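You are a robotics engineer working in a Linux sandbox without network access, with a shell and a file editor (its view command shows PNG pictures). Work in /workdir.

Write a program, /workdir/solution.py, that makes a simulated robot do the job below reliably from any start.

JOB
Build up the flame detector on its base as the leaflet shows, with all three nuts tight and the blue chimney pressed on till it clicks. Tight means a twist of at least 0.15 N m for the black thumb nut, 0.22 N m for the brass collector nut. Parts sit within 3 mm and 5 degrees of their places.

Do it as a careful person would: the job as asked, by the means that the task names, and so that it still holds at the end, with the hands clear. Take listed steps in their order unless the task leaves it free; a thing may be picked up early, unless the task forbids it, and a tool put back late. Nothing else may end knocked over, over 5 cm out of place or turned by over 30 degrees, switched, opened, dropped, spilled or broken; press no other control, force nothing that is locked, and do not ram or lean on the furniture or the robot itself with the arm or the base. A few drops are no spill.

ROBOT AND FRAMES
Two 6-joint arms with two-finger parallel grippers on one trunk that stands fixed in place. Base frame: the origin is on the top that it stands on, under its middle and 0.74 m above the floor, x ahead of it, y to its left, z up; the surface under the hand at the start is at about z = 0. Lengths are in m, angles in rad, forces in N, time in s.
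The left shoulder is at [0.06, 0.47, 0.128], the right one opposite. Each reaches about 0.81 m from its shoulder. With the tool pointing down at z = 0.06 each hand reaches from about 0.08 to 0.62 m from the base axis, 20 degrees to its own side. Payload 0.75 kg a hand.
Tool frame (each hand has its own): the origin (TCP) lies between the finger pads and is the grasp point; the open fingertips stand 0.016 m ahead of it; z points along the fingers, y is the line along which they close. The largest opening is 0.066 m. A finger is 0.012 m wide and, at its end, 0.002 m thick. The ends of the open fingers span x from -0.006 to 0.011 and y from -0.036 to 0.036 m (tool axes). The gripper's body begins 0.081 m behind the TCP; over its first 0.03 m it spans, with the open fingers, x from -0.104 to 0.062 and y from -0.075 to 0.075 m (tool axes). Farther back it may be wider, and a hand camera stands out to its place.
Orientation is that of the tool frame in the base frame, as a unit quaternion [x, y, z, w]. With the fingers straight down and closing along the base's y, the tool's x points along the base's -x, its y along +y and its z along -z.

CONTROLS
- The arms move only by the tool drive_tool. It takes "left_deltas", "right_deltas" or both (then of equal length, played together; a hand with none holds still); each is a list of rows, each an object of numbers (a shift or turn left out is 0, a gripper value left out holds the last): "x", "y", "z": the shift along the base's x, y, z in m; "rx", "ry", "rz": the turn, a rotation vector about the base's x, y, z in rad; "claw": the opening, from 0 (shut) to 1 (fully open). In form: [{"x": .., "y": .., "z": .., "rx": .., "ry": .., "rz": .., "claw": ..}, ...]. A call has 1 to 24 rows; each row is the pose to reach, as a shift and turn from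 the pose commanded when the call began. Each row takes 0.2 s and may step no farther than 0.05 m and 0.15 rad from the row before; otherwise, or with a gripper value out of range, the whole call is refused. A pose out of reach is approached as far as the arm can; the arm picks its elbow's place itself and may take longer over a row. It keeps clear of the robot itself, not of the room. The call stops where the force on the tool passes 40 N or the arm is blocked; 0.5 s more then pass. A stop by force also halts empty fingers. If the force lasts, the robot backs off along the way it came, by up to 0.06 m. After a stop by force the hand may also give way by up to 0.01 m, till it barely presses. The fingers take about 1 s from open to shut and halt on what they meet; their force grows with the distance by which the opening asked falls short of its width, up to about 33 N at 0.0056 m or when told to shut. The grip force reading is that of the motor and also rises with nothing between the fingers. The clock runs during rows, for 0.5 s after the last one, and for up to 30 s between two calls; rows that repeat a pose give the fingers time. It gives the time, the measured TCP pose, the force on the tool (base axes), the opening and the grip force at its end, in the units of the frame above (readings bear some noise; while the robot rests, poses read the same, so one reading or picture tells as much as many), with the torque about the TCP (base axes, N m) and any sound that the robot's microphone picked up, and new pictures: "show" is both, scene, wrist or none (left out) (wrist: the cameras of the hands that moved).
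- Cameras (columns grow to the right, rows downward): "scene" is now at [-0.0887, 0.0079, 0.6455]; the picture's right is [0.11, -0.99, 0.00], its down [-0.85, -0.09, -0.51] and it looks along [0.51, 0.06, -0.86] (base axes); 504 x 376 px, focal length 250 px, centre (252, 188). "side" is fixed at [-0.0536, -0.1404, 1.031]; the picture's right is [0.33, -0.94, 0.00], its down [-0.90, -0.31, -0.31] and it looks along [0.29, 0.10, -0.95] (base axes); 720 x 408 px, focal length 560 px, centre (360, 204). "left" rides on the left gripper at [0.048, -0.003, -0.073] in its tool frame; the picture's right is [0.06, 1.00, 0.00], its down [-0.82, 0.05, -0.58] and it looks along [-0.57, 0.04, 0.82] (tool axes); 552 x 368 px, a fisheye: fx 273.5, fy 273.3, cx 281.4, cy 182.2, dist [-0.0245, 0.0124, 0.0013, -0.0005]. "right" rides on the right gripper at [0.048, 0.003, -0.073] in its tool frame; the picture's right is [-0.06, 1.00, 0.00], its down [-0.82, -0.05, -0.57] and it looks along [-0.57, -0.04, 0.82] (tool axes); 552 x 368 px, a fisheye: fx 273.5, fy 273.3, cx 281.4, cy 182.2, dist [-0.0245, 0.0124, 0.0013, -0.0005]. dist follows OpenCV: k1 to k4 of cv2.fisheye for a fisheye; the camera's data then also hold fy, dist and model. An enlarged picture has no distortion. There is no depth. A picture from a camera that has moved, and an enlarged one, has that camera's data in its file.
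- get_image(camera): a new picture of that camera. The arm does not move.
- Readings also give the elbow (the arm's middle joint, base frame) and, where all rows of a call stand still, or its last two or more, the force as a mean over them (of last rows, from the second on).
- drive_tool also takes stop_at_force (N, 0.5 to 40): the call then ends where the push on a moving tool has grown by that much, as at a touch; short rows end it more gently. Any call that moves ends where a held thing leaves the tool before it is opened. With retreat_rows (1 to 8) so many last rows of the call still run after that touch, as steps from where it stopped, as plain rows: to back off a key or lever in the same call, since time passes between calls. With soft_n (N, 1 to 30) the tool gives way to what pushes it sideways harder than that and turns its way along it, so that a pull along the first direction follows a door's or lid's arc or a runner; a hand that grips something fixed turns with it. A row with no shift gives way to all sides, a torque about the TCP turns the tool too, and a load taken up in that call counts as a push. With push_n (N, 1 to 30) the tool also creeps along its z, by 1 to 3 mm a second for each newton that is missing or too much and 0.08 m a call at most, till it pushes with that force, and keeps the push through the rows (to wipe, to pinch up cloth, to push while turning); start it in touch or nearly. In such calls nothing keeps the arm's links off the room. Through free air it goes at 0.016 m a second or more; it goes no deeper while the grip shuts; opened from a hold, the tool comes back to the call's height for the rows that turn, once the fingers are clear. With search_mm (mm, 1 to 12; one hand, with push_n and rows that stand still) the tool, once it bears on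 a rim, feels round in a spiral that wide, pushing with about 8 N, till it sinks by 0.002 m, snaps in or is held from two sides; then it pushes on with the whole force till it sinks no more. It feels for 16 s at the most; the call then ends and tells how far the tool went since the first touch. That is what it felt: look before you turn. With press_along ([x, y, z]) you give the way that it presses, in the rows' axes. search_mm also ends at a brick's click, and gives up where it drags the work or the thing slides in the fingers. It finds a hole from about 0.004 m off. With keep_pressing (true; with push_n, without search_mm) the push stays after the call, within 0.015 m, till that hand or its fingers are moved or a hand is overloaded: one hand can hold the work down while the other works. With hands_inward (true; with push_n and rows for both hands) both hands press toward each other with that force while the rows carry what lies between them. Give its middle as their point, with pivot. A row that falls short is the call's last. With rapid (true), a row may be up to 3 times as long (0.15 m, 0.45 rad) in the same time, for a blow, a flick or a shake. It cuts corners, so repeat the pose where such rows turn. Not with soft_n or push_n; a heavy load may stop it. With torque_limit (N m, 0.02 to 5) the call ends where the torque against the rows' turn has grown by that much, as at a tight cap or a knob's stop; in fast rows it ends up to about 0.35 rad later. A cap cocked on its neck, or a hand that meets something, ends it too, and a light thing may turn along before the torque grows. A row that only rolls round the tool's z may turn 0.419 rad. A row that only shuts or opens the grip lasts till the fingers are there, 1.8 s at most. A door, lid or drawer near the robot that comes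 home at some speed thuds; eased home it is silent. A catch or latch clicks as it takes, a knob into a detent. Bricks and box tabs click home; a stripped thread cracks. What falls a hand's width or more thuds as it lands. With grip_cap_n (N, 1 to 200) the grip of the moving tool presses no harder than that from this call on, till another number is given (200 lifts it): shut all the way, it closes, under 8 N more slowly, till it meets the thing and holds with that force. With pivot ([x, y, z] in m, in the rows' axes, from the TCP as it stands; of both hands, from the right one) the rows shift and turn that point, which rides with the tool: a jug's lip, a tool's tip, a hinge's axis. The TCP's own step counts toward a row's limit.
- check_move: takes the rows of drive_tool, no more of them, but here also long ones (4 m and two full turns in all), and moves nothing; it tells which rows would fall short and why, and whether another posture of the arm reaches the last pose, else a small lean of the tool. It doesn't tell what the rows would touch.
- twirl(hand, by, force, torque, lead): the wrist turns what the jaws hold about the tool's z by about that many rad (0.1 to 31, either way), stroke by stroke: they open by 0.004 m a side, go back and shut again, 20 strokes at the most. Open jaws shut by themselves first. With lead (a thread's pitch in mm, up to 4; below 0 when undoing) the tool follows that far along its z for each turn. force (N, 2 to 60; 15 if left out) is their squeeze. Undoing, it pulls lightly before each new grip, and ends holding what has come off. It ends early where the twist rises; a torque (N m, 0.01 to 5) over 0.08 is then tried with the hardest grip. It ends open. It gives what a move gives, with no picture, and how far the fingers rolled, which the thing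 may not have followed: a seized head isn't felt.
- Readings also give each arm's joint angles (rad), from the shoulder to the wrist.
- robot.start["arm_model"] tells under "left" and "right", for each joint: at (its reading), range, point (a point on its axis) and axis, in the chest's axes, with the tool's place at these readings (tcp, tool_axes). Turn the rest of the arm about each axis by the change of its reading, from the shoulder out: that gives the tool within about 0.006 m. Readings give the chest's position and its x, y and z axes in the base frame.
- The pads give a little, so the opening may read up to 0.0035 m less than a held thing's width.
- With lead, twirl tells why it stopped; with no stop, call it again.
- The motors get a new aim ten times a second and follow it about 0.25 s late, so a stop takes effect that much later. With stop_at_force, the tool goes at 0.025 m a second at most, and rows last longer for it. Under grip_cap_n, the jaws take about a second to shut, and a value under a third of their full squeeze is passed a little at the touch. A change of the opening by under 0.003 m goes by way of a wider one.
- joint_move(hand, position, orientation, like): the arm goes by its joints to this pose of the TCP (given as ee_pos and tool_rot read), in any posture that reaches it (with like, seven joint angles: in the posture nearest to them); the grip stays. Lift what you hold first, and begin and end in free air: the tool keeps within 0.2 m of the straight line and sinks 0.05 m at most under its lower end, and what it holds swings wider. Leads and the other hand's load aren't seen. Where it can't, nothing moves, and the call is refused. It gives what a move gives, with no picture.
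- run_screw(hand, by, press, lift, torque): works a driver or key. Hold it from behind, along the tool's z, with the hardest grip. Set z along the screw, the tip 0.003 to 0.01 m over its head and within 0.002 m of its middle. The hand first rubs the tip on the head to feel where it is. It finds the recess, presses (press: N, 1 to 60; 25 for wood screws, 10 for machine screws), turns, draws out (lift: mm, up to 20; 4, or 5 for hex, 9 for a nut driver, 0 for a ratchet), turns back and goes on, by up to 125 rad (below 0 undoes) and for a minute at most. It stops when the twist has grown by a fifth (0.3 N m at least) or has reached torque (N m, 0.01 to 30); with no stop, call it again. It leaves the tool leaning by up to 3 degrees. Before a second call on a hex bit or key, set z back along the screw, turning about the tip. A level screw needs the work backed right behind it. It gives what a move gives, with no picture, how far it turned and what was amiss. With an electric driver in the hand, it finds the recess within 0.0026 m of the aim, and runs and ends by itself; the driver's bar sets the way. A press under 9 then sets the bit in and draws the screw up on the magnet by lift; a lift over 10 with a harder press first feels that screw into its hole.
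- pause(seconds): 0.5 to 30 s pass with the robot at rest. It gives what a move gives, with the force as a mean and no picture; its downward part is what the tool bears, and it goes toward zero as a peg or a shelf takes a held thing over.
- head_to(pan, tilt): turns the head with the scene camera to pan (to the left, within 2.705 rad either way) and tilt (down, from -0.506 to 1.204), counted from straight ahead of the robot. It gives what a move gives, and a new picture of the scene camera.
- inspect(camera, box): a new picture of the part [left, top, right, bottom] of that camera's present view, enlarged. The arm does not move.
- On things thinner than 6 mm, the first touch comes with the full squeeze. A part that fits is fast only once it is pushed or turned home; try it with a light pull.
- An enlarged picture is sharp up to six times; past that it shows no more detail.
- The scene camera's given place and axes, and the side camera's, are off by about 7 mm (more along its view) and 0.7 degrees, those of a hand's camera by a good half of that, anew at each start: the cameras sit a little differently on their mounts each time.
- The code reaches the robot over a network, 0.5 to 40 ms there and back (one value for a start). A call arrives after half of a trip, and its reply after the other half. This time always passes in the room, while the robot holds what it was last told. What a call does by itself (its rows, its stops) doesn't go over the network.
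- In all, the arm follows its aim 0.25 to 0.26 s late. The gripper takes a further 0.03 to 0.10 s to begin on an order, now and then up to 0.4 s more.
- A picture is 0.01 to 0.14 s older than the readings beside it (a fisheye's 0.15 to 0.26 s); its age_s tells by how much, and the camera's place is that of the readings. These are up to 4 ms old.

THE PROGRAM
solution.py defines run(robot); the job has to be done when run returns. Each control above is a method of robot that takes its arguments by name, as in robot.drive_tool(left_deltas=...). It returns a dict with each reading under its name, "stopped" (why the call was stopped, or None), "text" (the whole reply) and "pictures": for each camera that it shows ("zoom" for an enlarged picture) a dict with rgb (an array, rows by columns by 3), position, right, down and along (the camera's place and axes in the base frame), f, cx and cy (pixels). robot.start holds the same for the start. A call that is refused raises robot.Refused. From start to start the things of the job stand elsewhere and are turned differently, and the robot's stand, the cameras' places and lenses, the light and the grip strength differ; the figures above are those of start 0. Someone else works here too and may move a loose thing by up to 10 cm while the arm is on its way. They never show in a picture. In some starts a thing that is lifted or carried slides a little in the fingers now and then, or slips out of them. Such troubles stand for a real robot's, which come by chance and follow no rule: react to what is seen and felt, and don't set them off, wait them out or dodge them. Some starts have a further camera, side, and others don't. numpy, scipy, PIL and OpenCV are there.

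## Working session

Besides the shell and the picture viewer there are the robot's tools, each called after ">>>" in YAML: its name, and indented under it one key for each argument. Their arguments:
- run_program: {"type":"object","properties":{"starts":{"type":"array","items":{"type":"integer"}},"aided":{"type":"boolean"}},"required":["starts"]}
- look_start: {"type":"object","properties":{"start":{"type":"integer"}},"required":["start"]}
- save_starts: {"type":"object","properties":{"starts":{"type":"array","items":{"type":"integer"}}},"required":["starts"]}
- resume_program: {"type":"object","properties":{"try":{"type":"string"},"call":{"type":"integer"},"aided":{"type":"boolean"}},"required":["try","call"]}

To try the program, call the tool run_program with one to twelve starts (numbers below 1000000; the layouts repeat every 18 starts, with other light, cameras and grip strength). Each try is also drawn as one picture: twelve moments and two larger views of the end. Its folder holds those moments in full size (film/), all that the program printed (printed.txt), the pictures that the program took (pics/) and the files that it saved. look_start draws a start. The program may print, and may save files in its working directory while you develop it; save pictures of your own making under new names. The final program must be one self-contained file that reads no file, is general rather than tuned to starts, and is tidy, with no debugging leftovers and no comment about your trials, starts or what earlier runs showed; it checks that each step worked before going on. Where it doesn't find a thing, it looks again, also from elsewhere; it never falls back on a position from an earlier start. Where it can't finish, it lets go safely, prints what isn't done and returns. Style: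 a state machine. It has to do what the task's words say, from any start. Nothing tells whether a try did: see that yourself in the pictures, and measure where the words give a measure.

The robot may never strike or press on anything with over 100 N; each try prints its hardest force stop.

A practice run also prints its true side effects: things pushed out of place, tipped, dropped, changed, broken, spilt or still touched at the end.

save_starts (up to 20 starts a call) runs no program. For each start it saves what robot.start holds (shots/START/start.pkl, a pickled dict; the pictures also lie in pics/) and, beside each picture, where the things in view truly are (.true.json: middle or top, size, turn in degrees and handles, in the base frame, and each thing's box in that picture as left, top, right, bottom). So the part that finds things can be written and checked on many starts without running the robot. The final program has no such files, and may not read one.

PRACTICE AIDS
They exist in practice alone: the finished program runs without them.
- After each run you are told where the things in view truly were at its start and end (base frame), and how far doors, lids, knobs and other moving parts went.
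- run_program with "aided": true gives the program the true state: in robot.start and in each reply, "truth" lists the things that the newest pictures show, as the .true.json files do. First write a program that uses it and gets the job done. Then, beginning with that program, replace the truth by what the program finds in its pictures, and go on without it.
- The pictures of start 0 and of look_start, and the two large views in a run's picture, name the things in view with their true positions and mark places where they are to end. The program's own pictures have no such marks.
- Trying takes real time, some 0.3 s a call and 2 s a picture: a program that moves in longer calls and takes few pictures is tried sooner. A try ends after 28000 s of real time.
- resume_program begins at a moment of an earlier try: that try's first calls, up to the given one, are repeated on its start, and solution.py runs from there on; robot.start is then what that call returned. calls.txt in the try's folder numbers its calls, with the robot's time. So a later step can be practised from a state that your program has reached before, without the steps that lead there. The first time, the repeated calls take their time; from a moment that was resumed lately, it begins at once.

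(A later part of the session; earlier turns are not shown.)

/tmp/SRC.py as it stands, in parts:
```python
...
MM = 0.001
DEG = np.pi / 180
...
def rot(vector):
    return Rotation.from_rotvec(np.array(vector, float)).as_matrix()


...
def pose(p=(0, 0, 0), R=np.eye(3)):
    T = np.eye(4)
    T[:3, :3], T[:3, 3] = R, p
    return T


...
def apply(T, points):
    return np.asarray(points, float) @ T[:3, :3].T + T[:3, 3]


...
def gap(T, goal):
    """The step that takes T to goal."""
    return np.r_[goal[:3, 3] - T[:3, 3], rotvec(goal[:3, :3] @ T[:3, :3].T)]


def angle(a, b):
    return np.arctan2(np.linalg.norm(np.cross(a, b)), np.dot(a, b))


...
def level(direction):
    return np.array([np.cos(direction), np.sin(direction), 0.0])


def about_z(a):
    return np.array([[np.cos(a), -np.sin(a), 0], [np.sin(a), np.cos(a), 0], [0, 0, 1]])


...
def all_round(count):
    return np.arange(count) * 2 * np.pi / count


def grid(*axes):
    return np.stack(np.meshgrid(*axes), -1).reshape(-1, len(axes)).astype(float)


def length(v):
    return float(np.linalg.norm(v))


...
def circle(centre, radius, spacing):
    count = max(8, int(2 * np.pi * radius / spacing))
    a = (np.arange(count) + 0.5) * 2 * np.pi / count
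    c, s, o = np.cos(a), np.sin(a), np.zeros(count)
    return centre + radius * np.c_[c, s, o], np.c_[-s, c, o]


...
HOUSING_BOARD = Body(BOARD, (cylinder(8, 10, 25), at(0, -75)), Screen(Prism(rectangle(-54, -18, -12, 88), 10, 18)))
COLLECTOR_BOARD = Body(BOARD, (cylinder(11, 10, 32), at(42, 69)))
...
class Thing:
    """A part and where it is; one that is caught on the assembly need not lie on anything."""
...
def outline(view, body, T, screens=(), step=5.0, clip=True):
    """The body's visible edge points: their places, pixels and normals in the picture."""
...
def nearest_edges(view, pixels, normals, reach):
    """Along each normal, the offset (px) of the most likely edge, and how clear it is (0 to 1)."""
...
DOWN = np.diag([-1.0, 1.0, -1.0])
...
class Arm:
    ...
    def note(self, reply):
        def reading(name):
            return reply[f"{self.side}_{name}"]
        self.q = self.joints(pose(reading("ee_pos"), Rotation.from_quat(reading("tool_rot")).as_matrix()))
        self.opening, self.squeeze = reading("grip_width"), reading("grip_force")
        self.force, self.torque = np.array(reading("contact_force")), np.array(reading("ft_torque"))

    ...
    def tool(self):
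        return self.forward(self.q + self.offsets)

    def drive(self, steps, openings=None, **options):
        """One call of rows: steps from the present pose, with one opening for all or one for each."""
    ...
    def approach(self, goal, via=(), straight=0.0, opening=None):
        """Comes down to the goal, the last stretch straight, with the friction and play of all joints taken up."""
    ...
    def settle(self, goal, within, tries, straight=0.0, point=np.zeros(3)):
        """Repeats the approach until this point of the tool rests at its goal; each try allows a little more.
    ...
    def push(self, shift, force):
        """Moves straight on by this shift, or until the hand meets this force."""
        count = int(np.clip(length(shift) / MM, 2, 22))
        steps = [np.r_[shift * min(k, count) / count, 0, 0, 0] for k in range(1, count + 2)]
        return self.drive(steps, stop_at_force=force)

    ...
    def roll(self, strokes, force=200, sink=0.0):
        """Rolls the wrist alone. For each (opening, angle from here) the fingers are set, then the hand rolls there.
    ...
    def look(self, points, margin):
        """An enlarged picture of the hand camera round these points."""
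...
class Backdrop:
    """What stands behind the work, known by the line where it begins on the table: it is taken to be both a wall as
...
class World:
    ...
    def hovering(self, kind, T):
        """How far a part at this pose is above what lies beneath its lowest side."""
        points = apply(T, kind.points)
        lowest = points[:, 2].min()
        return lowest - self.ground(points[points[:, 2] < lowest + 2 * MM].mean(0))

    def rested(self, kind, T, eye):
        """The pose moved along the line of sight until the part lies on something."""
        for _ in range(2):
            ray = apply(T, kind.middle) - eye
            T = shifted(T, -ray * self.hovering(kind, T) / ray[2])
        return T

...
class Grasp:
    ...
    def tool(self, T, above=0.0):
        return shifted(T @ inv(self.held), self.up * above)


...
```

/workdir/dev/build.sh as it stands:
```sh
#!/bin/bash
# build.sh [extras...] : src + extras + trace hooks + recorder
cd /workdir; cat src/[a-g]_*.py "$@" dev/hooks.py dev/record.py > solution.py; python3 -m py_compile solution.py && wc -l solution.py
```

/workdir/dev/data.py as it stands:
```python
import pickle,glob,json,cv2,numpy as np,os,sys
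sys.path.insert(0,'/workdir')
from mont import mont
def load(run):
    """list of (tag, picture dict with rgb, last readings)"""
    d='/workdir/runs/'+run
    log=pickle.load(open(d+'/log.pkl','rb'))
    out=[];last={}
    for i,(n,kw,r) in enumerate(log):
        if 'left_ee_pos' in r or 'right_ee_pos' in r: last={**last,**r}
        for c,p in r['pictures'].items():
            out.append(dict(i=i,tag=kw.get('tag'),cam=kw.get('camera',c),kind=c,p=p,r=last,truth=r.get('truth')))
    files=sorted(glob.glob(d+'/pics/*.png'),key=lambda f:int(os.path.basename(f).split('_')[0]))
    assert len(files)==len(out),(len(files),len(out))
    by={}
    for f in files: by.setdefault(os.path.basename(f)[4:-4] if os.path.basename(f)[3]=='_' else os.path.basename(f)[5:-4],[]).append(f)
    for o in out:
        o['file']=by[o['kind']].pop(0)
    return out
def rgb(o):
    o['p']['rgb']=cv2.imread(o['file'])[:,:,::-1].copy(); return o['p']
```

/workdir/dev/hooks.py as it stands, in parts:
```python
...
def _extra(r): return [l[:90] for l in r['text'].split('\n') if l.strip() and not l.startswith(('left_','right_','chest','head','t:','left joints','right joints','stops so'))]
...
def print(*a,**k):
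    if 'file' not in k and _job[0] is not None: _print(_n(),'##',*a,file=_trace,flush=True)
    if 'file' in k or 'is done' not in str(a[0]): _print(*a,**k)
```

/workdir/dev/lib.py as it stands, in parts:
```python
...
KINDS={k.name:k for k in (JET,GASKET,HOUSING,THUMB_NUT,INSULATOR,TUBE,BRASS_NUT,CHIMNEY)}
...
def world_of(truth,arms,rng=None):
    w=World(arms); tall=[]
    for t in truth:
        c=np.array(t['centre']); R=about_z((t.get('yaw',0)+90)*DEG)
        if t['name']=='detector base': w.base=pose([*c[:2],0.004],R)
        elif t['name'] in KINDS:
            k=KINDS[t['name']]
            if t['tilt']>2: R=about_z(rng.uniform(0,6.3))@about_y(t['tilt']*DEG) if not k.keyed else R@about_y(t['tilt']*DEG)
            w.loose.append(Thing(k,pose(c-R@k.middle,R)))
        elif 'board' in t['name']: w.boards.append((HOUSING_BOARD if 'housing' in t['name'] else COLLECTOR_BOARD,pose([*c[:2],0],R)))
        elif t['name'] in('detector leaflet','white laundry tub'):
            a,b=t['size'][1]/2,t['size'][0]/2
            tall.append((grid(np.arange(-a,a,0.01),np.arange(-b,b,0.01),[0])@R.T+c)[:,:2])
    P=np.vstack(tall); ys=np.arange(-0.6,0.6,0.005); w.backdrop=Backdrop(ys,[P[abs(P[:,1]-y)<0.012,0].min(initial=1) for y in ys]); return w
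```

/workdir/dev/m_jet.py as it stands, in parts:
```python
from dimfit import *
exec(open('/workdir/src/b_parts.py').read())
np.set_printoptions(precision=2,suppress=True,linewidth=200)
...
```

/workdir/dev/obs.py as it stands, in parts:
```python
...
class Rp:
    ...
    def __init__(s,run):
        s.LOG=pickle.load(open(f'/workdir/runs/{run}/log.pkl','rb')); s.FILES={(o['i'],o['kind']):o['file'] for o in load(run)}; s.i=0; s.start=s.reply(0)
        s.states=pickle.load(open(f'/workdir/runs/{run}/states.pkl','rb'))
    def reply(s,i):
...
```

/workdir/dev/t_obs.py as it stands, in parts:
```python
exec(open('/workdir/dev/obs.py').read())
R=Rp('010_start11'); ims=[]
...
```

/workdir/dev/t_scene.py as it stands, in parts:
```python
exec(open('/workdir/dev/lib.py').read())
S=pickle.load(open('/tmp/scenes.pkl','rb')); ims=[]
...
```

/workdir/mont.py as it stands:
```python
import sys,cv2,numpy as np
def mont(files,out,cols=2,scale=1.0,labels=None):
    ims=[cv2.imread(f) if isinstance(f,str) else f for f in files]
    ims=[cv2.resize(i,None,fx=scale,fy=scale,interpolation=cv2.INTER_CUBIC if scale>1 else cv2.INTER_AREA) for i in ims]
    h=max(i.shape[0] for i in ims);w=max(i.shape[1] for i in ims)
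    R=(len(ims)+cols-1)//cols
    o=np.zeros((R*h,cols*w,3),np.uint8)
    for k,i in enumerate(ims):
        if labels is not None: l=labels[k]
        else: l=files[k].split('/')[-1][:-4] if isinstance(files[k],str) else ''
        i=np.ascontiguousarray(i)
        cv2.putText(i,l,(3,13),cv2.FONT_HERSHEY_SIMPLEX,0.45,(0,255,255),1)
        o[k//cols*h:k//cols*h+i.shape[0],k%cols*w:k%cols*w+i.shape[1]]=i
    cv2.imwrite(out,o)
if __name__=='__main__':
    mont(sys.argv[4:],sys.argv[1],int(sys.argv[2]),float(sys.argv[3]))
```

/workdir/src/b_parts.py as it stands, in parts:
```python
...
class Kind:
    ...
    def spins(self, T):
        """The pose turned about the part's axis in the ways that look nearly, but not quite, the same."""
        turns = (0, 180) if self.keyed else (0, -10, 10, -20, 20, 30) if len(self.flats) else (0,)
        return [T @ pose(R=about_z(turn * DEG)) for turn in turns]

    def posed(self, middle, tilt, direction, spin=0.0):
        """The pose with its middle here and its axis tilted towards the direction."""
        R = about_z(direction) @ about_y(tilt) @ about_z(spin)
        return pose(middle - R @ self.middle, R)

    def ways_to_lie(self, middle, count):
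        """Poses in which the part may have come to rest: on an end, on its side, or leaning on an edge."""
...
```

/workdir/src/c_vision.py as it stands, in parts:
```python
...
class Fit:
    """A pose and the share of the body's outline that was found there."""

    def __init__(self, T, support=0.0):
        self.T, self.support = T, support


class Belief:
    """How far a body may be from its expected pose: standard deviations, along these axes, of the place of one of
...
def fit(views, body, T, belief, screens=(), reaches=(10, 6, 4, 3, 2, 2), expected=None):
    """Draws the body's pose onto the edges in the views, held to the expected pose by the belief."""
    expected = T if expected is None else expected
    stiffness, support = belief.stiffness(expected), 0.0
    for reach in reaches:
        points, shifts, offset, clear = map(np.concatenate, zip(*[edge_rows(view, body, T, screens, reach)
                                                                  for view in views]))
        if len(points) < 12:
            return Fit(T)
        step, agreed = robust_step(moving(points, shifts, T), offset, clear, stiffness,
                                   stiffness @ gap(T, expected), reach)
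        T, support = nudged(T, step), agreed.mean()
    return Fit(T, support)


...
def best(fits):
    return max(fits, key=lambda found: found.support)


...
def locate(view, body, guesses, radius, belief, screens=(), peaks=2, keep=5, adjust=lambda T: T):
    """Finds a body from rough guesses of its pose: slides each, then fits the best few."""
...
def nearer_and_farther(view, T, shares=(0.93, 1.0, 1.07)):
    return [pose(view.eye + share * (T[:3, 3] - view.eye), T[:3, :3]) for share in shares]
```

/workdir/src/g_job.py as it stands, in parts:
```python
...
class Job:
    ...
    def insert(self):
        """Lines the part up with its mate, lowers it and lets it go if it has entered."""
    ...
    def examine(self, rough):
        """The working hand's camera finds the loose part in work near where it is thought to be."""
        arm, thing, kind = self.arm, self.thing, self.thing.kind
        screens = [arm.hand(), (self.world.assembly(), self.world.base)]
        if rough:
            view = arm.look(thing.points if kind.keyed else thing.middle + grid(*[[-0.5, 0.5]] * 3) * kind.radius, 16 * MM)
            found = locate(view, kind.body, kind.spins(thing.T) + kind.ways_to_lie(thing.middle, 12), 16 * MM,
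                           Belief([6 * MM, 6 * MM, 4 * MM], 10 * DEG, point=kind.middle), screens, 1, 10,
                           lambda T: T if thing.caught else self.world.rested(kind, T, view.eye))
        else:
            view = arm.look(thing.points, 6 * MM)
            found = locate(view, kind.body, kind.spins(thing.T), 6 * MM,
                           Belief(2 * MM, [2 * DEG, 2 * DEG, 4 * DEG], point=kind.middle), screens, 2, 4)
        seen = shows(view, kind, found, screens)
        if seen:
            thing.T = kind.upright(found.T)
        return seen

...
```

View /tmp/m.png

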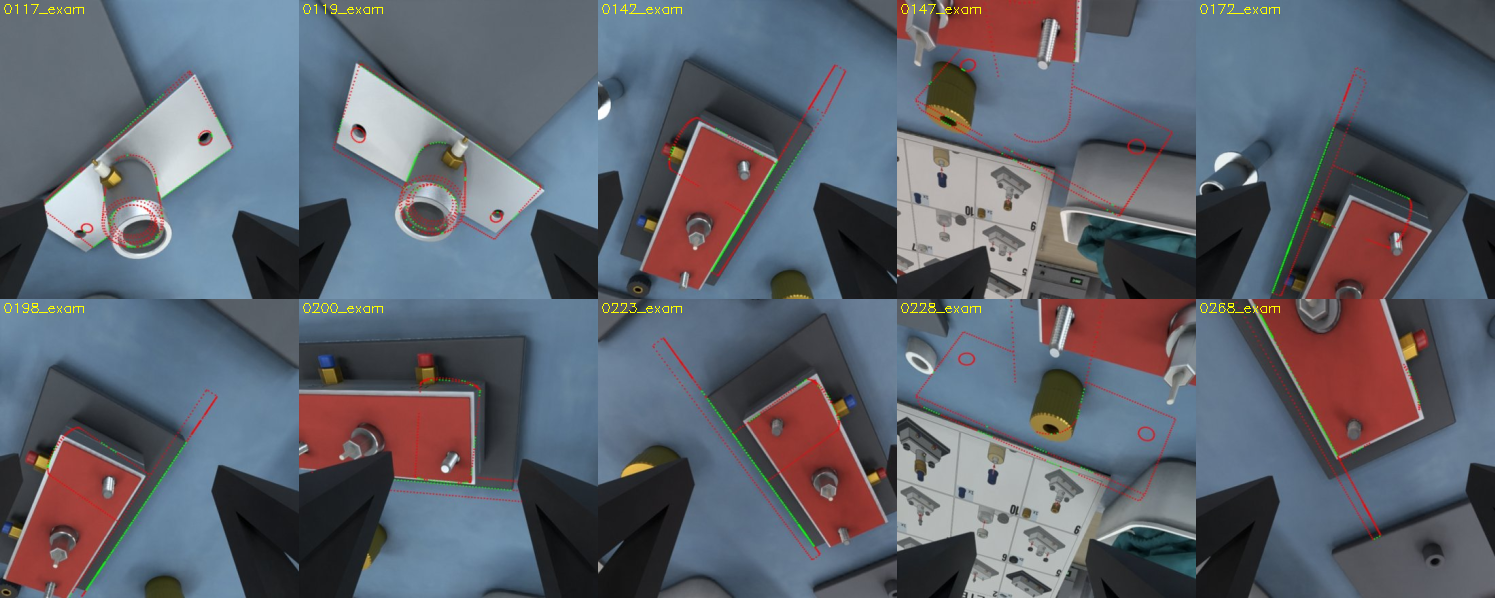

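```bash
cd /workdir && cat > dev/h.py <<'EOF'
"""harness: rebuilds a Job at a state dumped by the hooks"""
exec(open('/workdir/dev/lib.py').read())
sys.path.insert(0,'/workdir/dev')
from data import load
class Rp:
    class Refused(Exception): pass
    def __init__(s,run):
        s.run=run; s.LOG=pickle.load(open(f'/workdir/runs/{run}/log.pkl','rb')); s.FILES={(o['i'],o['kind']):o['file'] for o in load(run)}; s.i=0; s.start=s.reply(0)
        s.states=pickle.load(open(f'/workdir/runs/{run}/states.pkl','rb'))
    def reply(s,i):
        r=dict(s.LOG[i][2]); r['pictures']={c:dict(p,rgb=cv2.imread(s.FILES[i,c])[:,:,::-1].copy()) for c,p in r['pictures'].items()}; return r
    def inspect(s,camera,box):
        c=[]; i=s.i+1
        while i<len(s.LOG) and s.LOG[i][0]=='inspect':
            if s.LOG[i][1]['camera']==camera: c.append(i)
            i+=1
        s.end=max(c); return s.reply(min(c,key=lambda i:np.abs(np.array(s.LOG[i][1]['box'])-box).sum()))
    def job(s,st):
        j=Job(s); s.i=st['i']; th=lambda t:None if t is None else Thing(KINDS[t[0]],t[1].copy(),t[2]); w=j.world
        for a,d in zip(j.arms,st['arms']): a.__dict__.update(d)
        if st['side']=='right': j.arm,j.other=j.other,j.arm
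        j.link,j.base,w.base,j.held,j.fast,j.tries,j.calibrated=st['link'],st['base'],st['wbase'],st['held'],st['fast'],st['tries'],True
        w.fitted=[th(t) for t in st['fitted']]; w.loose=[th(t) for t in st['loose']]; j.thing=th(st['thing'])
        for t in w.loose:
            if j.thing and t.kind is j.thing.kind and np.allclose(t.T,j.thing.T): j.thing=t
        w.boards=[(HOUSING_BOARD if h else COLLECTOR_BOARD,T) for h,T in st['boards']]; w.backdrop=Backdrop(*st['backdrop']); j.scene.correction=st['corr']; return j
    def at(s,i,what):
        return min([st for st in s.states if st['what'].startswith(what) and st['i']<=i],key=lambda st:i-st['i'])
    def truth(s,name,near,i=None):
        for i in range(i or s.end,-1,-1):
            p=[t for t in s.LOG[i][2].get('truth') or [] if t['name']==name]
            if p: t=min(p,key=lambda t:length(np.array(t['centre'])-near)); return np.array(t['centre']),t['yaw'],t['tilt']
def draw(view,items,screens=()):
    im=view.rgb[:,:,::-1].copy()
    for k,(body,T) in enumerate(items):
        _,px,n=outline(view,body,T,[*screens,*items[:k],*items[k+1:]],step=5)
        if len(px)==0: continue
        off,cl=nearest_edges(view,px,n,2)
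        for p,o,c in zip(px,off,cl): cv2.circle(im,(int(p[0]*16),int(p[1]*16)),12,(0,255,0) if c>0.4 and abs(o)<1 else (0,0,255),-1,cv2.LINE_AA,4)
    return im
def sheet(ims,cols=4,size=360):
    ims=[cv2.resize(i,(size,size),interpolation=cv2.INTER_AREA) for i in ims]; ims+=[ims[0]*0]*(-len(ims)%cols)
    cv2.imwrite('/tmp/m.png',np.vstack([np.hstack(ims[i:i+cols]) for i in range(0,len(ims),cols)]))
EOF
cat > dev/t_exam.py <<'EOF'
exec(open('/workdir/dev/h.py').read())
last={}; _shows=shows; ims=[]
def shows(view,kind,found,screens,*a): last.update(v=view,f=found,s=screens); return _shows(view,kind,found,screens,*a)
for arg in sys.argv[1:]:
    run,*sel=arg.split(':'); R=Rp(run)
    for st in R.states:
        if not st['what'].startswith('examine') or (sel and str(st['i']+1) not in sel) or (not sel and st['what']=='examine0'): continue
        j=R.job(st); k=j.thing.kind; t0=time.process_time(); ok=j.examine(st['what']=='examine1'); f=last['f']; m=apply(f.T,k.middle); t=R.truth(k.name,m)
        print(run,st['i']+1,k.name[-8:],ok,'%.2f'%f.support,'err',(m-t[0])/MM,'tilt %.0f/%d'%(angle(f.T[:3,2],Z)/DEG,t[2]),'hover %.1f'%(j.world.hovering(k,f.T)/MM),'cpu %.1f'%(time.process_time()-t0))
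        ims.append(draw(last['v'],[(k.body,f.T)],last['s']))
sheet(ims[:12])
EOF
python3 dev/t_exam.py 011_start5:34:36 011_start1:117:119; grep -h "exam flame" runs/011_*/trace.txt | sed 's/  */ /g' | cut -c1-130
```

```text
011_start5 34 lame jet True 0.48 err [ 1.  -7.6 -5.8] tilt 25/0 hover -14.9 cpu 1.4
011_start5 36 lame jet True 0.33 err [-0.3 -6.3 -5.5] tilt 24/0 hover -4.6 cpu 0.3
011_start1 117  housing False 0.24 err [ 4.9  0.8 -8.2] tilt 10/19 hover -7.9 cpu 2.0
011_start1 119  housing False 0.25 err [3.4 0.7 0.6] tilt 6/19 hover 4.9 cpu 1.9
38 exam flame jet True 0.56 mid [340.5 -36.2 20.9] tilt 0 moved [-1. 0.9 1.3] err [ 2.5 -3.2 0.9] tilt 0
40 exam flame jet True 0.55 mid [340.8 -36.9 20.8] tilt 0 moved [ 0.2 -0.7 -0.1] err [ 2.8 -3.9 0.8] tilt 0
35 exam flame jet True 0.49 mid [ 130.4 -144.6 20.2] tilt 0 moved [1.3 3.9 0.6] err [2.4 1.4 0.2] tilt 0
37 exam flame jet True 0.40 mid [ 130. -145.1 20.4] tilt 1 moved [-0.5 -0.5 0.2] err [2. 0.9 0.4] tilt 0
35 exam flame jet True 0.54 mid [297.3 207.1 20. ] tilt 0 moved [-1.4 -2.1 0.4] err [5.3 0.1 0. ] tilt 0
37 exam flame jet True 0.53 mid [297.4 207.4 20. ] tilt 0 moved [0.2 0.4 0. ] err [5.4 0.4 0. ] tilt 0
34 exam flame jet True 0.52 mid [245.7 289.9 27.2] tilt 1 moved [ 2.9 -3.5 -2.4] err [ 1.7 0.9 -2.8] tilt 0
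36 exam flame jet True 0.44 mid [245.4 292.2 27.1] tilt 2 moved [-0.3 2.3 -0.2] err [ 1.4 3.2 -2.9] tilt 0
34 exam flame jet True 0.49 mid [319.5 283.3 16.6] tilt 2 moved [ 1.2 -1. -3.1] err [-0.5 1.3 -3.4] tilt 0
37 exam flame jet True 0.53 mid [317.3 284.1 19.5] tilt 0 moved [-2.2 0.8 3. ] err [-2.7 2.1 -0.5] tilt 0
34 exam flame jet True 0.48 mid [170. 306.4 14.2] tilt 25 moved [ 4.5 -9.3 -5.4] err [ 1. -7.6 -5.8] tilt 0
36 exam flame jet True 0.33 mid [168.7 307.7 14.5] tilt 24 moved [-1.3 1.3 0.4] err [-0.3 -6.3 -5.5] tilt 0
```

View /tmp/m.png

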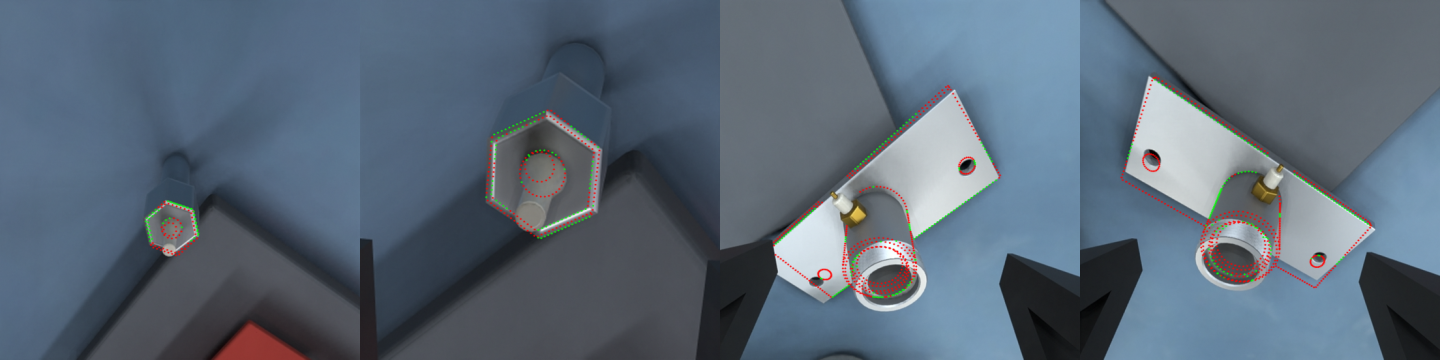

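```bash
cd /workdir && cat > dev/ed.py <<'EOF'
def sub(f,old,new,n=1):
    p='/workdir/src/'+f; s=open(p).read(); assert s.count(old)>=1,('missing',f,old[:60]); assert n!=1 or s.count(old)==1,('many',f,old[:60]); open(p,'w').write(s.replace(old,new))
def between(f,a,b,new):
    p='/workdir/src/'+f; s=open(p).read(); i=s.index(a); j=s.index(b,i); open(p,'w').write(s[:i]+new+s[j:])
EOF
python3 - <<'EOF'
import sys; sys.path.insert(0,'/workdir/dev')
from ed import *
sub('c_vision.py','''    """A pose and the share of the body's outline that was found there."""

    def __init__(self, T, support=0.0):
        self.T, self.support = T, support
''','''    """A pose, the share of the body's outline that was found there, and how many edge points that outline has."""

    def __init__(self, T, support=0.0, count=1000):
        self.T, self.support, self.count = T, support, count
''')
sub('c_vision.py','    return Fit(T, support)\n','    return Fit(T, support, len(points))\n')
sub('c_vision.py','''    return max(fits, key=lambda found: found.support)''','''    """The fit with the most edges found beyond those that chance would give."""
    return max(fits, key=lambda found: (found.support - 0.15) * found.count)''')
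sub('b_parts.py','''    def posed(self,''','''    def rocked(self, T):
        """The pose tilted about the part's middle, by a little and by more, to all sides."""
        middle = apply(T, self.middle)
        return [pose(middle, rot(level(direction) * tilt * DEG)) @ pose(-middle) @ T
                for tilt in (12, 24) for direction in all_round(8)]

    def posed(self,''')
between('g_job.py','''        if rough:
''','''        else:
            view = arm.look(thing.points, 6 * MM)''','''        if rough:
            around = thing.points if kind.keyed else thing.middle + grid(*[[-0.5, 0.5]] * 3) * kind.radius
            view, belief = arm.look(around, 16 * MM), Belief(6 * MM, 10 * DEG, point=kind.middle)
            found = locate(view, kind.body, kind.spins(thing.T) + kind.ways_to_lie(thing.middle, 12), 16 * MM, belief,
                           screens, 1, 10, lambda T: T if thing.caught else self.world.rested(kind, T, view.eye))
            for _ in range(2):
                guesses = [U for T in kind.rocked(found.T) for U in nearer_and_farther(view, T)]
                found = best([found, locate(view, kind.body, guesses, 8 * MM, belief, screens, 1, 6)])
''')
EOF
python3 dev/t_exam.py 011_start1:117:119 011_start5 011_start13:34 011_start3:34 011_start12:35
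```

```text
011_start1 117  housing True 0.73 err [6.3 1.8 0.8] tilt 18/19 hover 1.9 cpu 3.2
011_start1 119  housing True 0.71 err [6.  1.3 0.9] tilt 18/19 hover 1.9 cpu 3.1
011_start5 34 lame jet True 0.45 err [-3.8 -1.1  0. ] tilt 1/0 hover 0.4 cpu 2.0
011_start5 70 d gasket True 0.92 err [-3.3 -0.2  0.3] tilt 0/0 hover 0.1 cpu 1.7
011_start5 96  housing True 0.74 err [-1.4 -2.8  1.6] tilt 6/6 hover 1.2 cpu 3.7
011_start5 127 humb nut True 0.62 err [-1.8 -1.3  1.3] tilt 1/0 hover 1.2 cpu 2.3
011_start5 230 humb nut True 0.67 err [-3.9 -0.2  0. ] tilt 1/0 hover -0.1 cpu 2.7
011_start5 324 nsulator True 0.72 err [-3.2 -1.1  0.7] tilt 0/0 hover 0.7 cpu 3.1
011_start5 358 tor tube True 0.67 err [-3.5 -0.4  0.2] tilt 0/0 hover 0.9 cpu 2.9
011_start5 395 nsulator True 0.74 err [-3.2 -0.8 -0. ] tilt 0/0 hover -0.1 cpu 3.0
011_start5 428 ctor nut True 0.61 err [-2.6 -1.2  0.7] tilt 0/0 hover 0.6 cpu 3.0
011_start5 529  chimney True 0.77 err [-2.1 -1.3 -0.2] tilt 0/0 hover -0.3 cpu 3.3
011_start13 34 lame jet True 0.52 err [ 1.7  0.8 -2.9] tilt 1/0 hover -2.5 cpu 2.4
011_start3 34 lame jet True 0.49 err [ 0.3  0.8 -4.4] tilt 1/0 hover -4.1 cpu 2.2
011_start12 35 lame jet True 0.54 err [ 5.3  0.1 -0. ] tilt 0/0 hover 0.4 cpu 2.5
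```

```bash
cd /workdir && cat > dev/rl.sh <<'EOF'
#!/bin/bash
# rl.sh run from to : compact screw trace with the base's true place
awk -v a=$2 -v b=$3 '$1+0>=a && $1+0<=b' /workdir/runs/$1/trace.txt | sed 's/  */ /g; s/\[ /[/g; s/ \]/]/g; s/ \[\]//; s/-0\.\([] ]\)/0\1/g; s/\.\([] ]\)/\1/g; s/roll \[([0-9]*, -[0-9.]*), (0, -*[0-9.]*)\]/S/; s/ tilt [0-9]* base/ B/; s/TRUE \[[^]]* \([0-9.]*\)\]/z\1/; s/ yaw / y/; s/ tcp//' | cut -c1-${W:-150}
EOF
chmod +x dev/rl.sh; grep -n "==\|##" runs/011_start3/trace.txt | sed -n '22,60p' | cut -d: -f2 | cut -c1-50 | tr '\n' ';'; echo; dev/rl.sh 011_start3 170 330 | awk 'NR<12 || NR%4==0' | head -60
```

```text
118 == CHOOSE 2 left t 271.0;120 == PICK 2 left t 278.7;127 == CARRY 2 left t 299.0;128 == HOVER 2 left t 299.0;132 == INSERT 2 left t 308.4;144 == CHECK 2 left t 335.0;146 ## Step 3 is done;146 == CHOOSE 3 left t 335.0;149 == PICK 3 right t 346.4;156 == CARRY 3 right t 362.9;157 == HOVER 3 right t 362.9;162 == INSERT 3 right t 367.4;176 == CHECK 3 right t 385.6;180 == SCREW 3 right t 385.6;208 == CHECK 3 left t 446.1;212 == SCREW 3 left t 446.1;244 == CHECK 3 left t 509.8;248 == SCREW 3 left t 509.8;269 == CHECK 3 left t 552.2;273 == SCREW 3 left t 552.2;331 == CHECK 3 right t 730.9;335 ## Step 4 is done;335 == CHOOSE 4 right t 730.9;338 == PICK 4 right t 738.8;345 == CARRY 4 right t 754.9;346 == HOVER 4 right t 754.9;352 == INSERT 4 right t 762.1;368 == CHECK 4 right t 790.1;372 == SCREW 4 right t 790.1;396 == CHECK 4 left t 842.0;400 == SCREW 4 left t 842.0;460 == CHECK 4 left t 1064.4;464 == SCREW 4 left t 1064.4;478 ## Step 5;478 == RECOVER 4 left t 1100.5;480 == CHECK 4 left t 1103.8;484 == SCREW 4 left t 1103.8;497 ## DEV TIME LIMIT;497 ## calls 498 wall 3010 cpu 175;
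173 obs [0.63, 0.54, (0.54, 0.58)] p [7.6 -49 54.8] tilt 0.3 y149.7 change [0 -0.1 0.1] [0.6 -0.6 0] z54 yaw 109 B [205 10] -90
175 rise 25 went [-0.8 -1.2 26.5] w 29.6
176 == CHECK 3 right t 385.6
180 placed [0.62, 0.53, (0.55, 0.59)] p [7.8 -48.7 53.8] tilt 0.5 y0.2 z54 yaw 109 B [205 10] -90
180 == SCREW 3 right t 385.6
186 placed [0.63, 0.5, (0.58, 0.58)] p [8 -48.5 54] tilt 0.4 y0.1 z54 yaw 109 B [205 10] -90
189 settle calls 3 miss [-0.5 -0.1 0.9] [-0.2 0 -0.1]
190 push [0 0 -14.6] went [-0.1 0.7 -14.6] F [1.2 -1.5 2.4] w 30.9 z54 y109 B [205 10] -90
191 roll [(29, 0.61)] M -0.01 w 28.9 [8.1 -46.2 69.5] F [-2.9 7.8 -1.3] g 0 z54 y109 B [205 10] -90
192 roll [(29, 0.61)] M -0.01 w 28.9 [8.4 -45.8 69.7] F [-0.8 1.7 0.5] g 0 z54 y109 B [205 10] -90
193 S M 0.04 w 19.4 [6.8 -46.4 63.8] F [-2.6 4.9 -2.3] g 16 z55 y43 B [204 11] -92
194 S M 0.10 w 19.5 [3 -47.9 64.3] F [-4.4 5.7 -0.5] g 16 z55 y12 B [202 12] -94
198 roll [(0, 0.06)] M 0.10 w 18.8 [4.6 -50.8 63.3] F [1.7 -10.8 -0.1] g 33 z54 y50 B [203 11] -93
202 roll [(0, 0.03)] M 0.20 w 18.8 [-0.6 -49.2 63] F [-2 -1.8 0.6] g 33 z54 y43 B [200 13] -95
205 tighten rolled 0.45 fast True idle 0.00
212 == SCREW 3 left t 446.1
223 roll [(29, 0.61)] M -0.01 w 28.7 [8.7 -46.8 67.9] F [-1.6 7.4 -1.2] g 0 z54 y39 B [207 16] -91
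227 roll [(0, 0.09)] M 0.14 w 19.0 [7.6 -50.3 63.6] F [2.5 -7.9 -0.5] g 33 z54 y-25 B [206 17] -92
231 roll [(0, 0.02)] M 0.19 w 19.0 [7.4 -50.4 63.6] F [-0.5 -4.4 0.9] g 33 z54 y-30 B [206 17] -92
235 roll [(0, 0.02)] M 0.18 w 19.0 [7.2 -50.5 63.6] F [0.4 -4.3 -0.4] g 33 z54 y-35 B [206 17] -92
239 roll [(0, 0.03)] M 0.22 w 19.0 [7.1 -50.5 63.5] F [0.1 -4.3 0.3] g 33 z54 y-41 B [206 17] -92
243 rise 39 went [-1.7 1.8 42.6] w 29.4
253 placed [0.6, 0.49, (0.51, 0.59)] p [8 -49.1 53.1] tilt 0.9 y0.5 z54 yaw -45 B [204 17] -93
257 roll [(29, 0.61)] M 0.01 w 28.3 [7.5 -46.3 66.7] F [-2 7.2 0.2] g 0 z54 y-45 B [204 17] -93
261 roll [(0, 0.07)] M 0.08 w 19.7 [4.9 -48.2 62.7] F [0.2 -2.5 -0.2] g 33 z53 y259 B [203 17] -94
265 roll [(0, 0.02)] M 0.25 w 19.8 [5.2 -48.3 62.5] F [-0.9 -0.2 -0.3] g 33 z53 y254 B [203 17] -94
269 == CHECK 3 left t 552.2
282 settle calls 2 miss [0.6 0.1 -0.4] [-0.2 -0.4 -0.1]
286 S M -0.03 w 21.0 [7 -48.4 68.9] F [0.5 1.3 6.1] g 16 z53 y187 B [203 19] -95
290 S M 0.03 w 20.6 [5.9 -50.2 65.8] F [1.4 2.5 2.7] g 16 z52 y259 B [203 19] -95
294 roll [(0, 0.09)] M 0.05 w 20.1 [7.5 -49 67.3] F [-0.3 -1.5 -0.2] g 33 z52 y113 B [203 19] -95
297 tighten rolled 0.32 fast False idle 0.00
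301 S M -0.01 w 20.7 [6.2 -49.7 66.5] F [0.9 1.7 3.7] g 15 z51 y169 B [203 18] -95
305 S M 0.01 w 20.7 [5.8 -49.6 66.4] F [-0.4 0.2 2.8] g 14 z50 y254 B [203 18] -95
309 S M -0.01 w 20.6 [5.9 -50.2 65.8] F [-0.9 -0.4 3.9] g 15 z50 y-33 B [203 18] -95
313 S M 0.01 w 20.2 [6.2 -49.1 65.7] F [0 0.2 0.4] g 15 z49 y46 B [203 18] -95
317 S M 0.00 w 21.1 [5.8 -50 65.5] F [-0.1 -0.1 1.7] g 16 z48 y125 B [203 18] -95
321 roll [(0, 0.09)] M 0.14 w 20.7 [6.2 -48.9 68] F [-0.8 -3.1 -0.4] g 33 z48 y72 B [203 18] -95
325 roll [(0, 0.05)] M 0.13 w 20.7 [6.2 -48.8 68] F [0.8 1.9 3.3] g 33 z48 y72 B [203 18] -95
328 tighten rolled 0.37 fast True idle 0.00
```

```bash
cd /workdir && cat > dev/jq.py <<'EOF'
import pickle,sys,numpy as np
np.set_printoptions(precision=1,suppress=True,linewidth=200)
L=pickle.load(open(f'/workdir/runs/{sys.argv[1]}/log.pkl','rb')); last={}
for i in range(int(sys.argv[2]),int(sys.argv[3])+1):
    n,k,r=L[i]
    if n!='drive_tool': continue
    s='left' if 'left_deltas' in k else 'right'; rows=k[s+'_deltas']; q=np.array(r[s+'_joint angles']); e=rows[-1]
    print(i,s[0],len(rows),'end',np.array([e[a] for a in 'xyz'])*1000,np.round([e[a] for a in('rx','ry','rz')],3).tolist(),'dq mrad',((q-last.get(s,q))*1000).round().astype(int),'p',np.array(r[s+'_ee_pos'])*1000,'F',r[s+'_contact_force'],'t',r['t']); last[s]=q
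EOF
python3 dev/jq.py 011_start3 186 198; python3 dev/jq.py 011_start5 165 174;  python3 dev/jq.py 011_start3 220 227
```

```text
187 l 9 end [ 0.2 -0.  -7.4] [-0.007, 0.005, 0.001] dq mrad [0 0 0 0 0 0 0] p [207.9 -38.5  95. ] F [0.2, -0.7, 1.2] t 403.0
188 l 9 end [ 0.6 -0.4  0.8] [0.001, -0.001, 0.0] dq mrad [ -3   7   0 -15  -5   7  -2] p [210.8 -39.9  96.3] F [0.8, -0.2, 2.1] t 405.3
189 l 9 end [-1.1  0.5  0.1] [0.002, 0.002, 0.001] dq mrad [1 2 0 1 1 3 3] p [209.4 -39.   95.5] F [-0.4, 1.9, 1.5] t 407.6
190 l 15 end [ -0.   -0.  -14.6] [0.0, 0.0, 0.0] dq mrad [  0   7   0  34   0 -38  -1] p [209.4 -38.4  80.9] F [1.2, -1.5, 2.4] t 411.2
191 l 6 end [-0. -0. -0.] [-0.032, -0.015, -0.61] dq mrad [  -3    8    0   -6    6   10 -611] p [209.2 -37.   77.9] F [-2.9, 7.8, -1.3] t 413.3
192 l 6 end [-0. -0. -0.] [-0.032, -0.015, -0.61] dq mrad [  -2   13    0  -21    3   27 -618] p [209.4 -36.6  78.1] F [-0.8, 1.7, 0.5] t 415.0
193 l 13 end [-0.  -0.  -0.3] [-0.0, -0.0, -0.0] dq mrad [  4   8   0   6  -2 -11  16] p [207.9 -37.3  72.2] F [-2.6, 4.9, -2.3] t 418.8
194 l 13 end [-0. -0. -0.] [-0.0, -0.0, -0.0] dq mrad [ 7  4  0 -9  2  7  0] p [204.  -38.8  72.7] F [-4.4, 5.7, -0.5] t 422.8
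195 l 9 end [-0. -0. -0.] [0.064, 0.03, 1.22] dq mrad [  -2  -14    0   30   -7  -54 1206] p [207.9 -41.9  71.6] F [2.4, -12.4, 0.5] t 425.5
196 l 5 end [-0. -0. -0.] [-0.005, -0.002, -0.093] dq mrad [  2  -2   0   1   0   0 -77] p [207.6 -41.9  71.6] F [2.4, -11.8, 0.2] t 427.0
197 l 5 end [-0. -0. -0.] [-0.003, -0.001, -0.061] dq mrad [  0   0   0   0   0   0 -59] p [207.1 -42.1  71.5] F [2.3, -13.0, 0.0] t 428.6
198 l 5 end [-0. -0. -0.] [-0.003, -0.002, -0.064] dq mrad [  1   0   0   0   2   4 -65] p [205.8 -41.6  71.7] F [1.7, -10.8, -0.1] t 430.1
165 r 8 end [-1.6  0.3 -9.2] [-0.005, -0.014, 0.002] dq mrad [0 0 0 0 0 0 0] p [260.2 -87.6  95.3] F [-0.5, 0.8, 2.1] t 336.5
166 r 8 end [ 0.2  0.6 -0.6] [-0.0, 0.003, -0.0] dq mrad [-2  6  0 -2  7 -4 -3] p [260.3 -86.6  93.4] F [-0.5, 0.4, 1.4] t 338.6
167 r 16 end [ -0.   -0.  -15.1] [0.0, 0.0, 0.0] dq mrad [  0  15   0  25   1 -40   0] p [260.1 -86.5  79.8] F [-0.1, 0.2, 2.4] t 342.3
168 r 6 end [-0.  0. -0.] [-0.005, 0.019, -0.611] dq mrad [  0   0   0   5   2  -7 604] p [259.7 -86.5  78.2] F [1.3, 1.1, 1.0] t 344.0
169 r 6 end [-0.  0. -0.] [-0.005, 0.019, -0.611] dq mrad [  4   2   0   9  -3 -17 619] p [259.4 -86.   75.1] F [0.7, 1.8, 1.6] t 345.7
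170 r 13 end [-0.   0.  -0.3] [-0.0, 0.0, -0.0] dq mrad [-2  2  0 -2 -2  3  0] p [260.3 -86.5  75. ] F [3.0, 2.5, 6.5] t 349.6
171 r 13 end [-0.   0.  -0.3] [-0.0, 0.0, -0.0] dq mrad [ 0  0  0  0 -2  0  2] p [259.9 -86.8  74.8] F [1.1, -0.2, 4.6] t 354.1
172 r 13 end [-0.   0.  -0.3] [-0.0, 0.0, -0.0] dq mrad [ 0  0  0  2  4  4 -5] p [259.4 -87.7  74.2] F [0.1, 1.7, 2.7] t 358.6
173 r 13 end [-0.  0. -0.] [-0.0, 0.0, -0.0] dq mrad [ 0  0  0  1 -2 -6  3] p [259.8 -86.9  74.1] F [0.9, 3.0, 5.4] t 362.7
174 r 13 end [-0.  0. -0.] [-0.0, 0.0, -0.0] dq mrad [ 2  0  0 -3 -2  6  0] p [259.6 -86.9  75. ] F [0.4, 0.9, 6.6] t 366.8
220 l 9 end [-0.3  0.4 -0.8] [-0.0, -0.001, 0.002] dq mrad [0 0 0 0 0 0 0] p [209.  -31.7  94. ] F [-0.9, 2.5, 1.2] t 464.2
221 l 9 end [ 0.7 -0.8  0.8] [-0.004, -0.002, 0.003] dq mrad [ 0 -4  0 -2 -3 -7  3] p [210.5 -33.2  96.8] F [-0.5, -0.4, 1.3] t 466.5
222 l 17 end [ -0.   -0.  -16.2] [0.0, 0.0, 0.0] dq mrad [  0  14   0  34   0 -45  -3] p [211.  -33.3  79.5] F [0.8, -0.5, 1.1] t 470.4
223 l 6 end [-0. -0. -0.] [-0.026, -0.016, -0.61] dq mrad [  -4    9    0   -2    7   12 -611] p [210.7 -31.1  75.6] F [-1.6, 7.4, -1.2] t 472.2
224 l 6 end [-0. -0. -0.] [-0.026, -0.016, -0.61] dq mrad [  -2   12    0  -23    2   24 -608] p [210.8 -31.1  75.7] F [-1.9, 6.5, -1.4] t 473.9
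225 l 13 end [-0. -0. -0.] [-0.0, -0.0, -0.0] dq mrad [ 7  7  0  2  0 -5 18] p [207.4 -32.3  71.6] F [-2.7, 2.4, -1.0] t 478.2
226 l 9 end [-0. -0. -0.] [0.051, 0.032, 1.22] dq mrad [   0   -9    0   16   -7  -31 1185] p [209.7 -34.5  71.3] F [2.5, -8.4, 2.6] t 481.5
227 l 5 end [-0. -0. -0.] [-0.004, -0.002, -0.093] dq mrad [  0   0   0   1   3  -4 -59] p [209.7 -34.5  71.3] F [2.5, -7.9, -0.5] t 483.1
```

```bash
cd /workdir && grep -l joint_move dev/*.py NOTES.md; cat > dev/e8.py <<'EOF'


def run(robot):
    np.set_printoptions(precision=1,suppress=True,linewidth=200)
    j=Job(robot)
    for arm in j.arms:
        s=arm.side; sg=np.sign(arm.shoulder[1]); last=[None]
        def show(tag):
            r=robot.log[-1][2]; q=np.array(r[s+'_joint angles']); dq=(q-last[0] if last[0] is not None else q*0); last[0]=q
            print(s,tag,'dq',(dq*1000).round().astype(int),'p',arm.tool[:3,3]/MM,'z',arm.tool[:2,2]*1000,'cmd',gap(arm.tool,arm.command)[:3]/MM,gap(arm.tool,arm.command)[3:]*1000,'t',r['t'])
        for place,yaw in(((0.22,0.02*sg,0.2),0.6*sg),((0.26,0.1*sg,0.17),-1.5)):
            goal=pose(place,about_z(yaw)@DOWN)
            if s=='left' and yaw>0: j.arms[1].approach(pose([0.25,-0.45,0.22],DOWN))
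            if s=='right' and yaw<0 and place[0]<0.23: j.arms[0].approach(pose([0.25,0.45,0.22],DOWN))
            arm.approach(goal); show('there')
            T=arm.tool
            r=robot.joint_move(hand=s,position=T[:3,3].tolist(),orientation=Rotation.from_matrix(T[:3,:3]).as_quat().tolist(),like=last[0].tolist())
            arm.note(r); arm.command=T; show('joint_move'); print(_extra(r))
            arm.settle(goal,0.6*MM,2); show('settled')
            arm.push(-15*MM*Z,7); show('pushed')
            for a in (1.2,-1.2,1.2,-1.2):
                arm.roll([(0.03,a)]); show('roll %.1f'%a)
            arm.drive([np.r_[0,0,-0.003,0,0,0]]*2); show('down 3')
            for a in (1.2,-1.2):
                arm.roll([(0.03,a)]); show('roll %.1f'%a)
EOF
bash dev/build.sh dev/e8.py
```

```text
dev/lagfit.py
2242 solution.py
```

>>> run_program:
  starts: [3]

```text
start 3: the program ran to its end; ended at 113 s after 51 calls; force stops 0; side effects: none; picture: runs/012_start3/film.png
truly, at the start (base frame, m): flame jet middle [0.32, 0.282, 0.02], turned -34.0 degrees; red gasket middle [0.174, 0.313, 0.019], turned -90.0 degrees; detector housing middle [0.1, 0.109, 0.026], turned 99.0 degrees; white insulator middle [0.01, -0.218, 0.006], turned 75.0 degrees; collector tube middle [0.319, -0.142, 0.033], turned 85.0 degrees; white insulator middle [0.323, -0.313, 0.006], turned 161.0 degrees; black thumb nut middle [0.251, -0.231, 0.017], turned 49.0 degrees; black thumb nut middle [0.275, -0.361, 0.007], turned -82.0 degrees; brass collector nut middle [0.16, -0.265, 0.027], turned -33.0 degrees; blue chimney middle [0.171, -0.378, 0.014], turned 84.0 degrees; detector leaflet middle [0.463, -0.191, 0.133], turned -87.0 degrees; detector base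 middle [0.205, 0.01, 0.03], turned -90.0 degrees; collector board middle [0.21, -0.24, 0.016], turned -90.0 degrees; teal t-shirt middle [0.508, 0.191, 0.054]; housing board middle [0.21, 0.275, 0.013], turned -90.0 degrees; white laundry tub middle [0.51, 0.18, 0.038], turned -90.0 degrees
truly, at the end (base frame, m): flame jet middle [0.32, 0.282, 0.02], turned -34.0 degrees; red gasket middle [0.174, 0.313, 0.019], turned -90.0 degrees; detector housing middle [0.1, 0.109, 0.026], turned 99.0 degrees; white insulator middle [0.01, -0.218, 0.006], turned 75.0 degrees; collector tube middle [0.319, -0.142, 0.033], turned 85.0 degrees; white insulator middle [0.323, -0.313, 0.006], turned 161.0 degrees; black thumb nut middle [0.251, -0.231, 0.017], turned 49.0 degrees; black thumb nut middle [0.275, -0.361, 0.007], turned -82.0 degrees; brass collector nut middle [0.16, -0.265, 0.027], turned -33.0 degrees; blue chimney middle [0.171, -0.378, 0.014], turned 84.0 degrees; detector base middle [0.205, 0.01, 0.03], turned -90.0 degrees; collector board middle [0.21, -0.24, 0.016], turned -90.0 degrees; detector leaflet middle [0.463, -0.191, 0.133], turned -87.0 degrees; housing board middle [0.21, 0.275, 0.013], turned -90.0 degrees; teal t-shirt middle [0.508, 0.191, 0.054]; white laundry tub middle [0.51, 0.18, 0.038], turned -90.0 degrees
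6
right roll 1.2 dq [   0    0    0    3   -2   -4 1199] p [219.4 -20.4 184.6] z [-6.9  2.2] cmd [-1.6 -0.4 15.9] [ 34.  -11.8  -0.1] t 78.1
right roll -1.2 dq [    0    -2     0     0     0    -1 -1193] p [219.4 -20.2 185. ] z [-4.5  5.6] cmd [-1.6 -0.6 15.5] [30.6 -9.6  6.5] t 80.0
right roll 1.2 dq [   2    0    0    0    0   -2 1195] p [219.4 -20.2 185.1] z [-3.7  4.7] cmd [-1.6 -0.6 15.4] [31.5 -8.7  2.8] t 82.0
right roll -1.2 dq [    0    -2     0     0     2     5 -1199] p [218.5 -21.2 185.7] z [-7.6  2.4] cmd [-0.7  0.4 14.8] [ 33.8 -12.6   4. ] t 83.9
right down 3 dq [ 0  0  0  2  0 -7  0] p [218.9 -19.9 185.7] z [-5.9  8.1] cmd [-1.1 -0.9 11.8] [ 28.1 -10.8   2.1] t 84.8
right roll 1.2 dq [   0    0    0    4    0   -3 1190] p [219.2 -20.  184.8] z [-4.7  9.1] cmd [-1.4 -0.8 12.7] [27.1 -9.4 -8.5] t 86.7
right roll -1.2 dq [    0     0     0     0    -2     2 -1185] p [219.3 -20.3 185. ] z [-3.9  7.5] cmd [-1.5 -0.5 12.5] [28.6 -9.   8.4] t 88.7
right there dq [-147 -218    0  340  -30 -133  739] p [ 260.7 -102.   180.3] z [26.8  2.5] cmd [-2.2  1.5  2.2] [ 8.7 -1.  -3.9] t 92.4
right joint_move dq [0 3 0 2 0 0 0] p [ 260.7 -102.1  178.2] z [24.2 -3.3] cmd [0.  0.1 2.1] [ 5.8 -2.6  1.4] t 93.1
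[]
right settled dq [-9 18  0  5 21 -9  1] p [ 260.5 -100.6  169.1] z [ 0.2 -5.7] cmd [-1.4  1.8  2.7] [12.2  0.1  4.5] t 97.6
right pushed dq [  4   9   0  40   0 -47   2] p [ 260.  -100.3  154.2] z [ 0.2 -5.7] cmd [-0.9  1.5  2.6] [12.2  0.1  4.5] t 101.3
right roll 1.2 dq [  0   0   0   5   4  -9 484] p [259.  -99.7 152. ] z [-3.3 -2.2] cmd [0. 0. 0.] [0. 0. 0.] t 102.6
right roll -1.2 dq [   -9     7     0    -3     8    18 -1196] p [ 259.6 -102.5  150.6] z [-19.6 -15.6] cmd [-0.6  2.8  1.4] [ 13.6 -16.1  13.5] t 104.5
right roll 1.2 dq [   0    0    0    2    0  -12 1187] p [ 260.5 -100.4  150.2] z [-15.6  -5.4] cmd [-1.5  0.7  1.8] [  3.2 -12.2   0. ] t 106.5
right roll -1.2 dq [    0     0     0    -4     0    13 -1192] p [ 259.6 -101.9  151. ] z [-18.8 -13.8] cmd [-0.6  2.2  1. ] [ 11.7 -15.4   9.1] t 108.4
right down 3 dq [ 0  0  0  0  0 -5  0] p [ 259.9 -101.2  150.8] z [-18. -12.] cmd [-0.9  1.5 -1.8] [  9.9 -14.6   9.1] t 109.3
right roll 1.2 dq [   2    1    0   11    0  -17 1197] p [ 260.2 -100.6  147. ] z [-15.6  -5.4] cmd [-1.2  0.9  2. ] [  3.2 -12.2   5.5] t 111.2
right roll -1.2 dq [    0     0     0     0     0    10 -1192] p [ 259.4 -102.3  147.2] z [-19.6 -15.6] cmd [-0.4  2.6  1.8] [ 13.6 -16.1  12.8] t 113.2
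calls 52 wall 115 cpu 1
```

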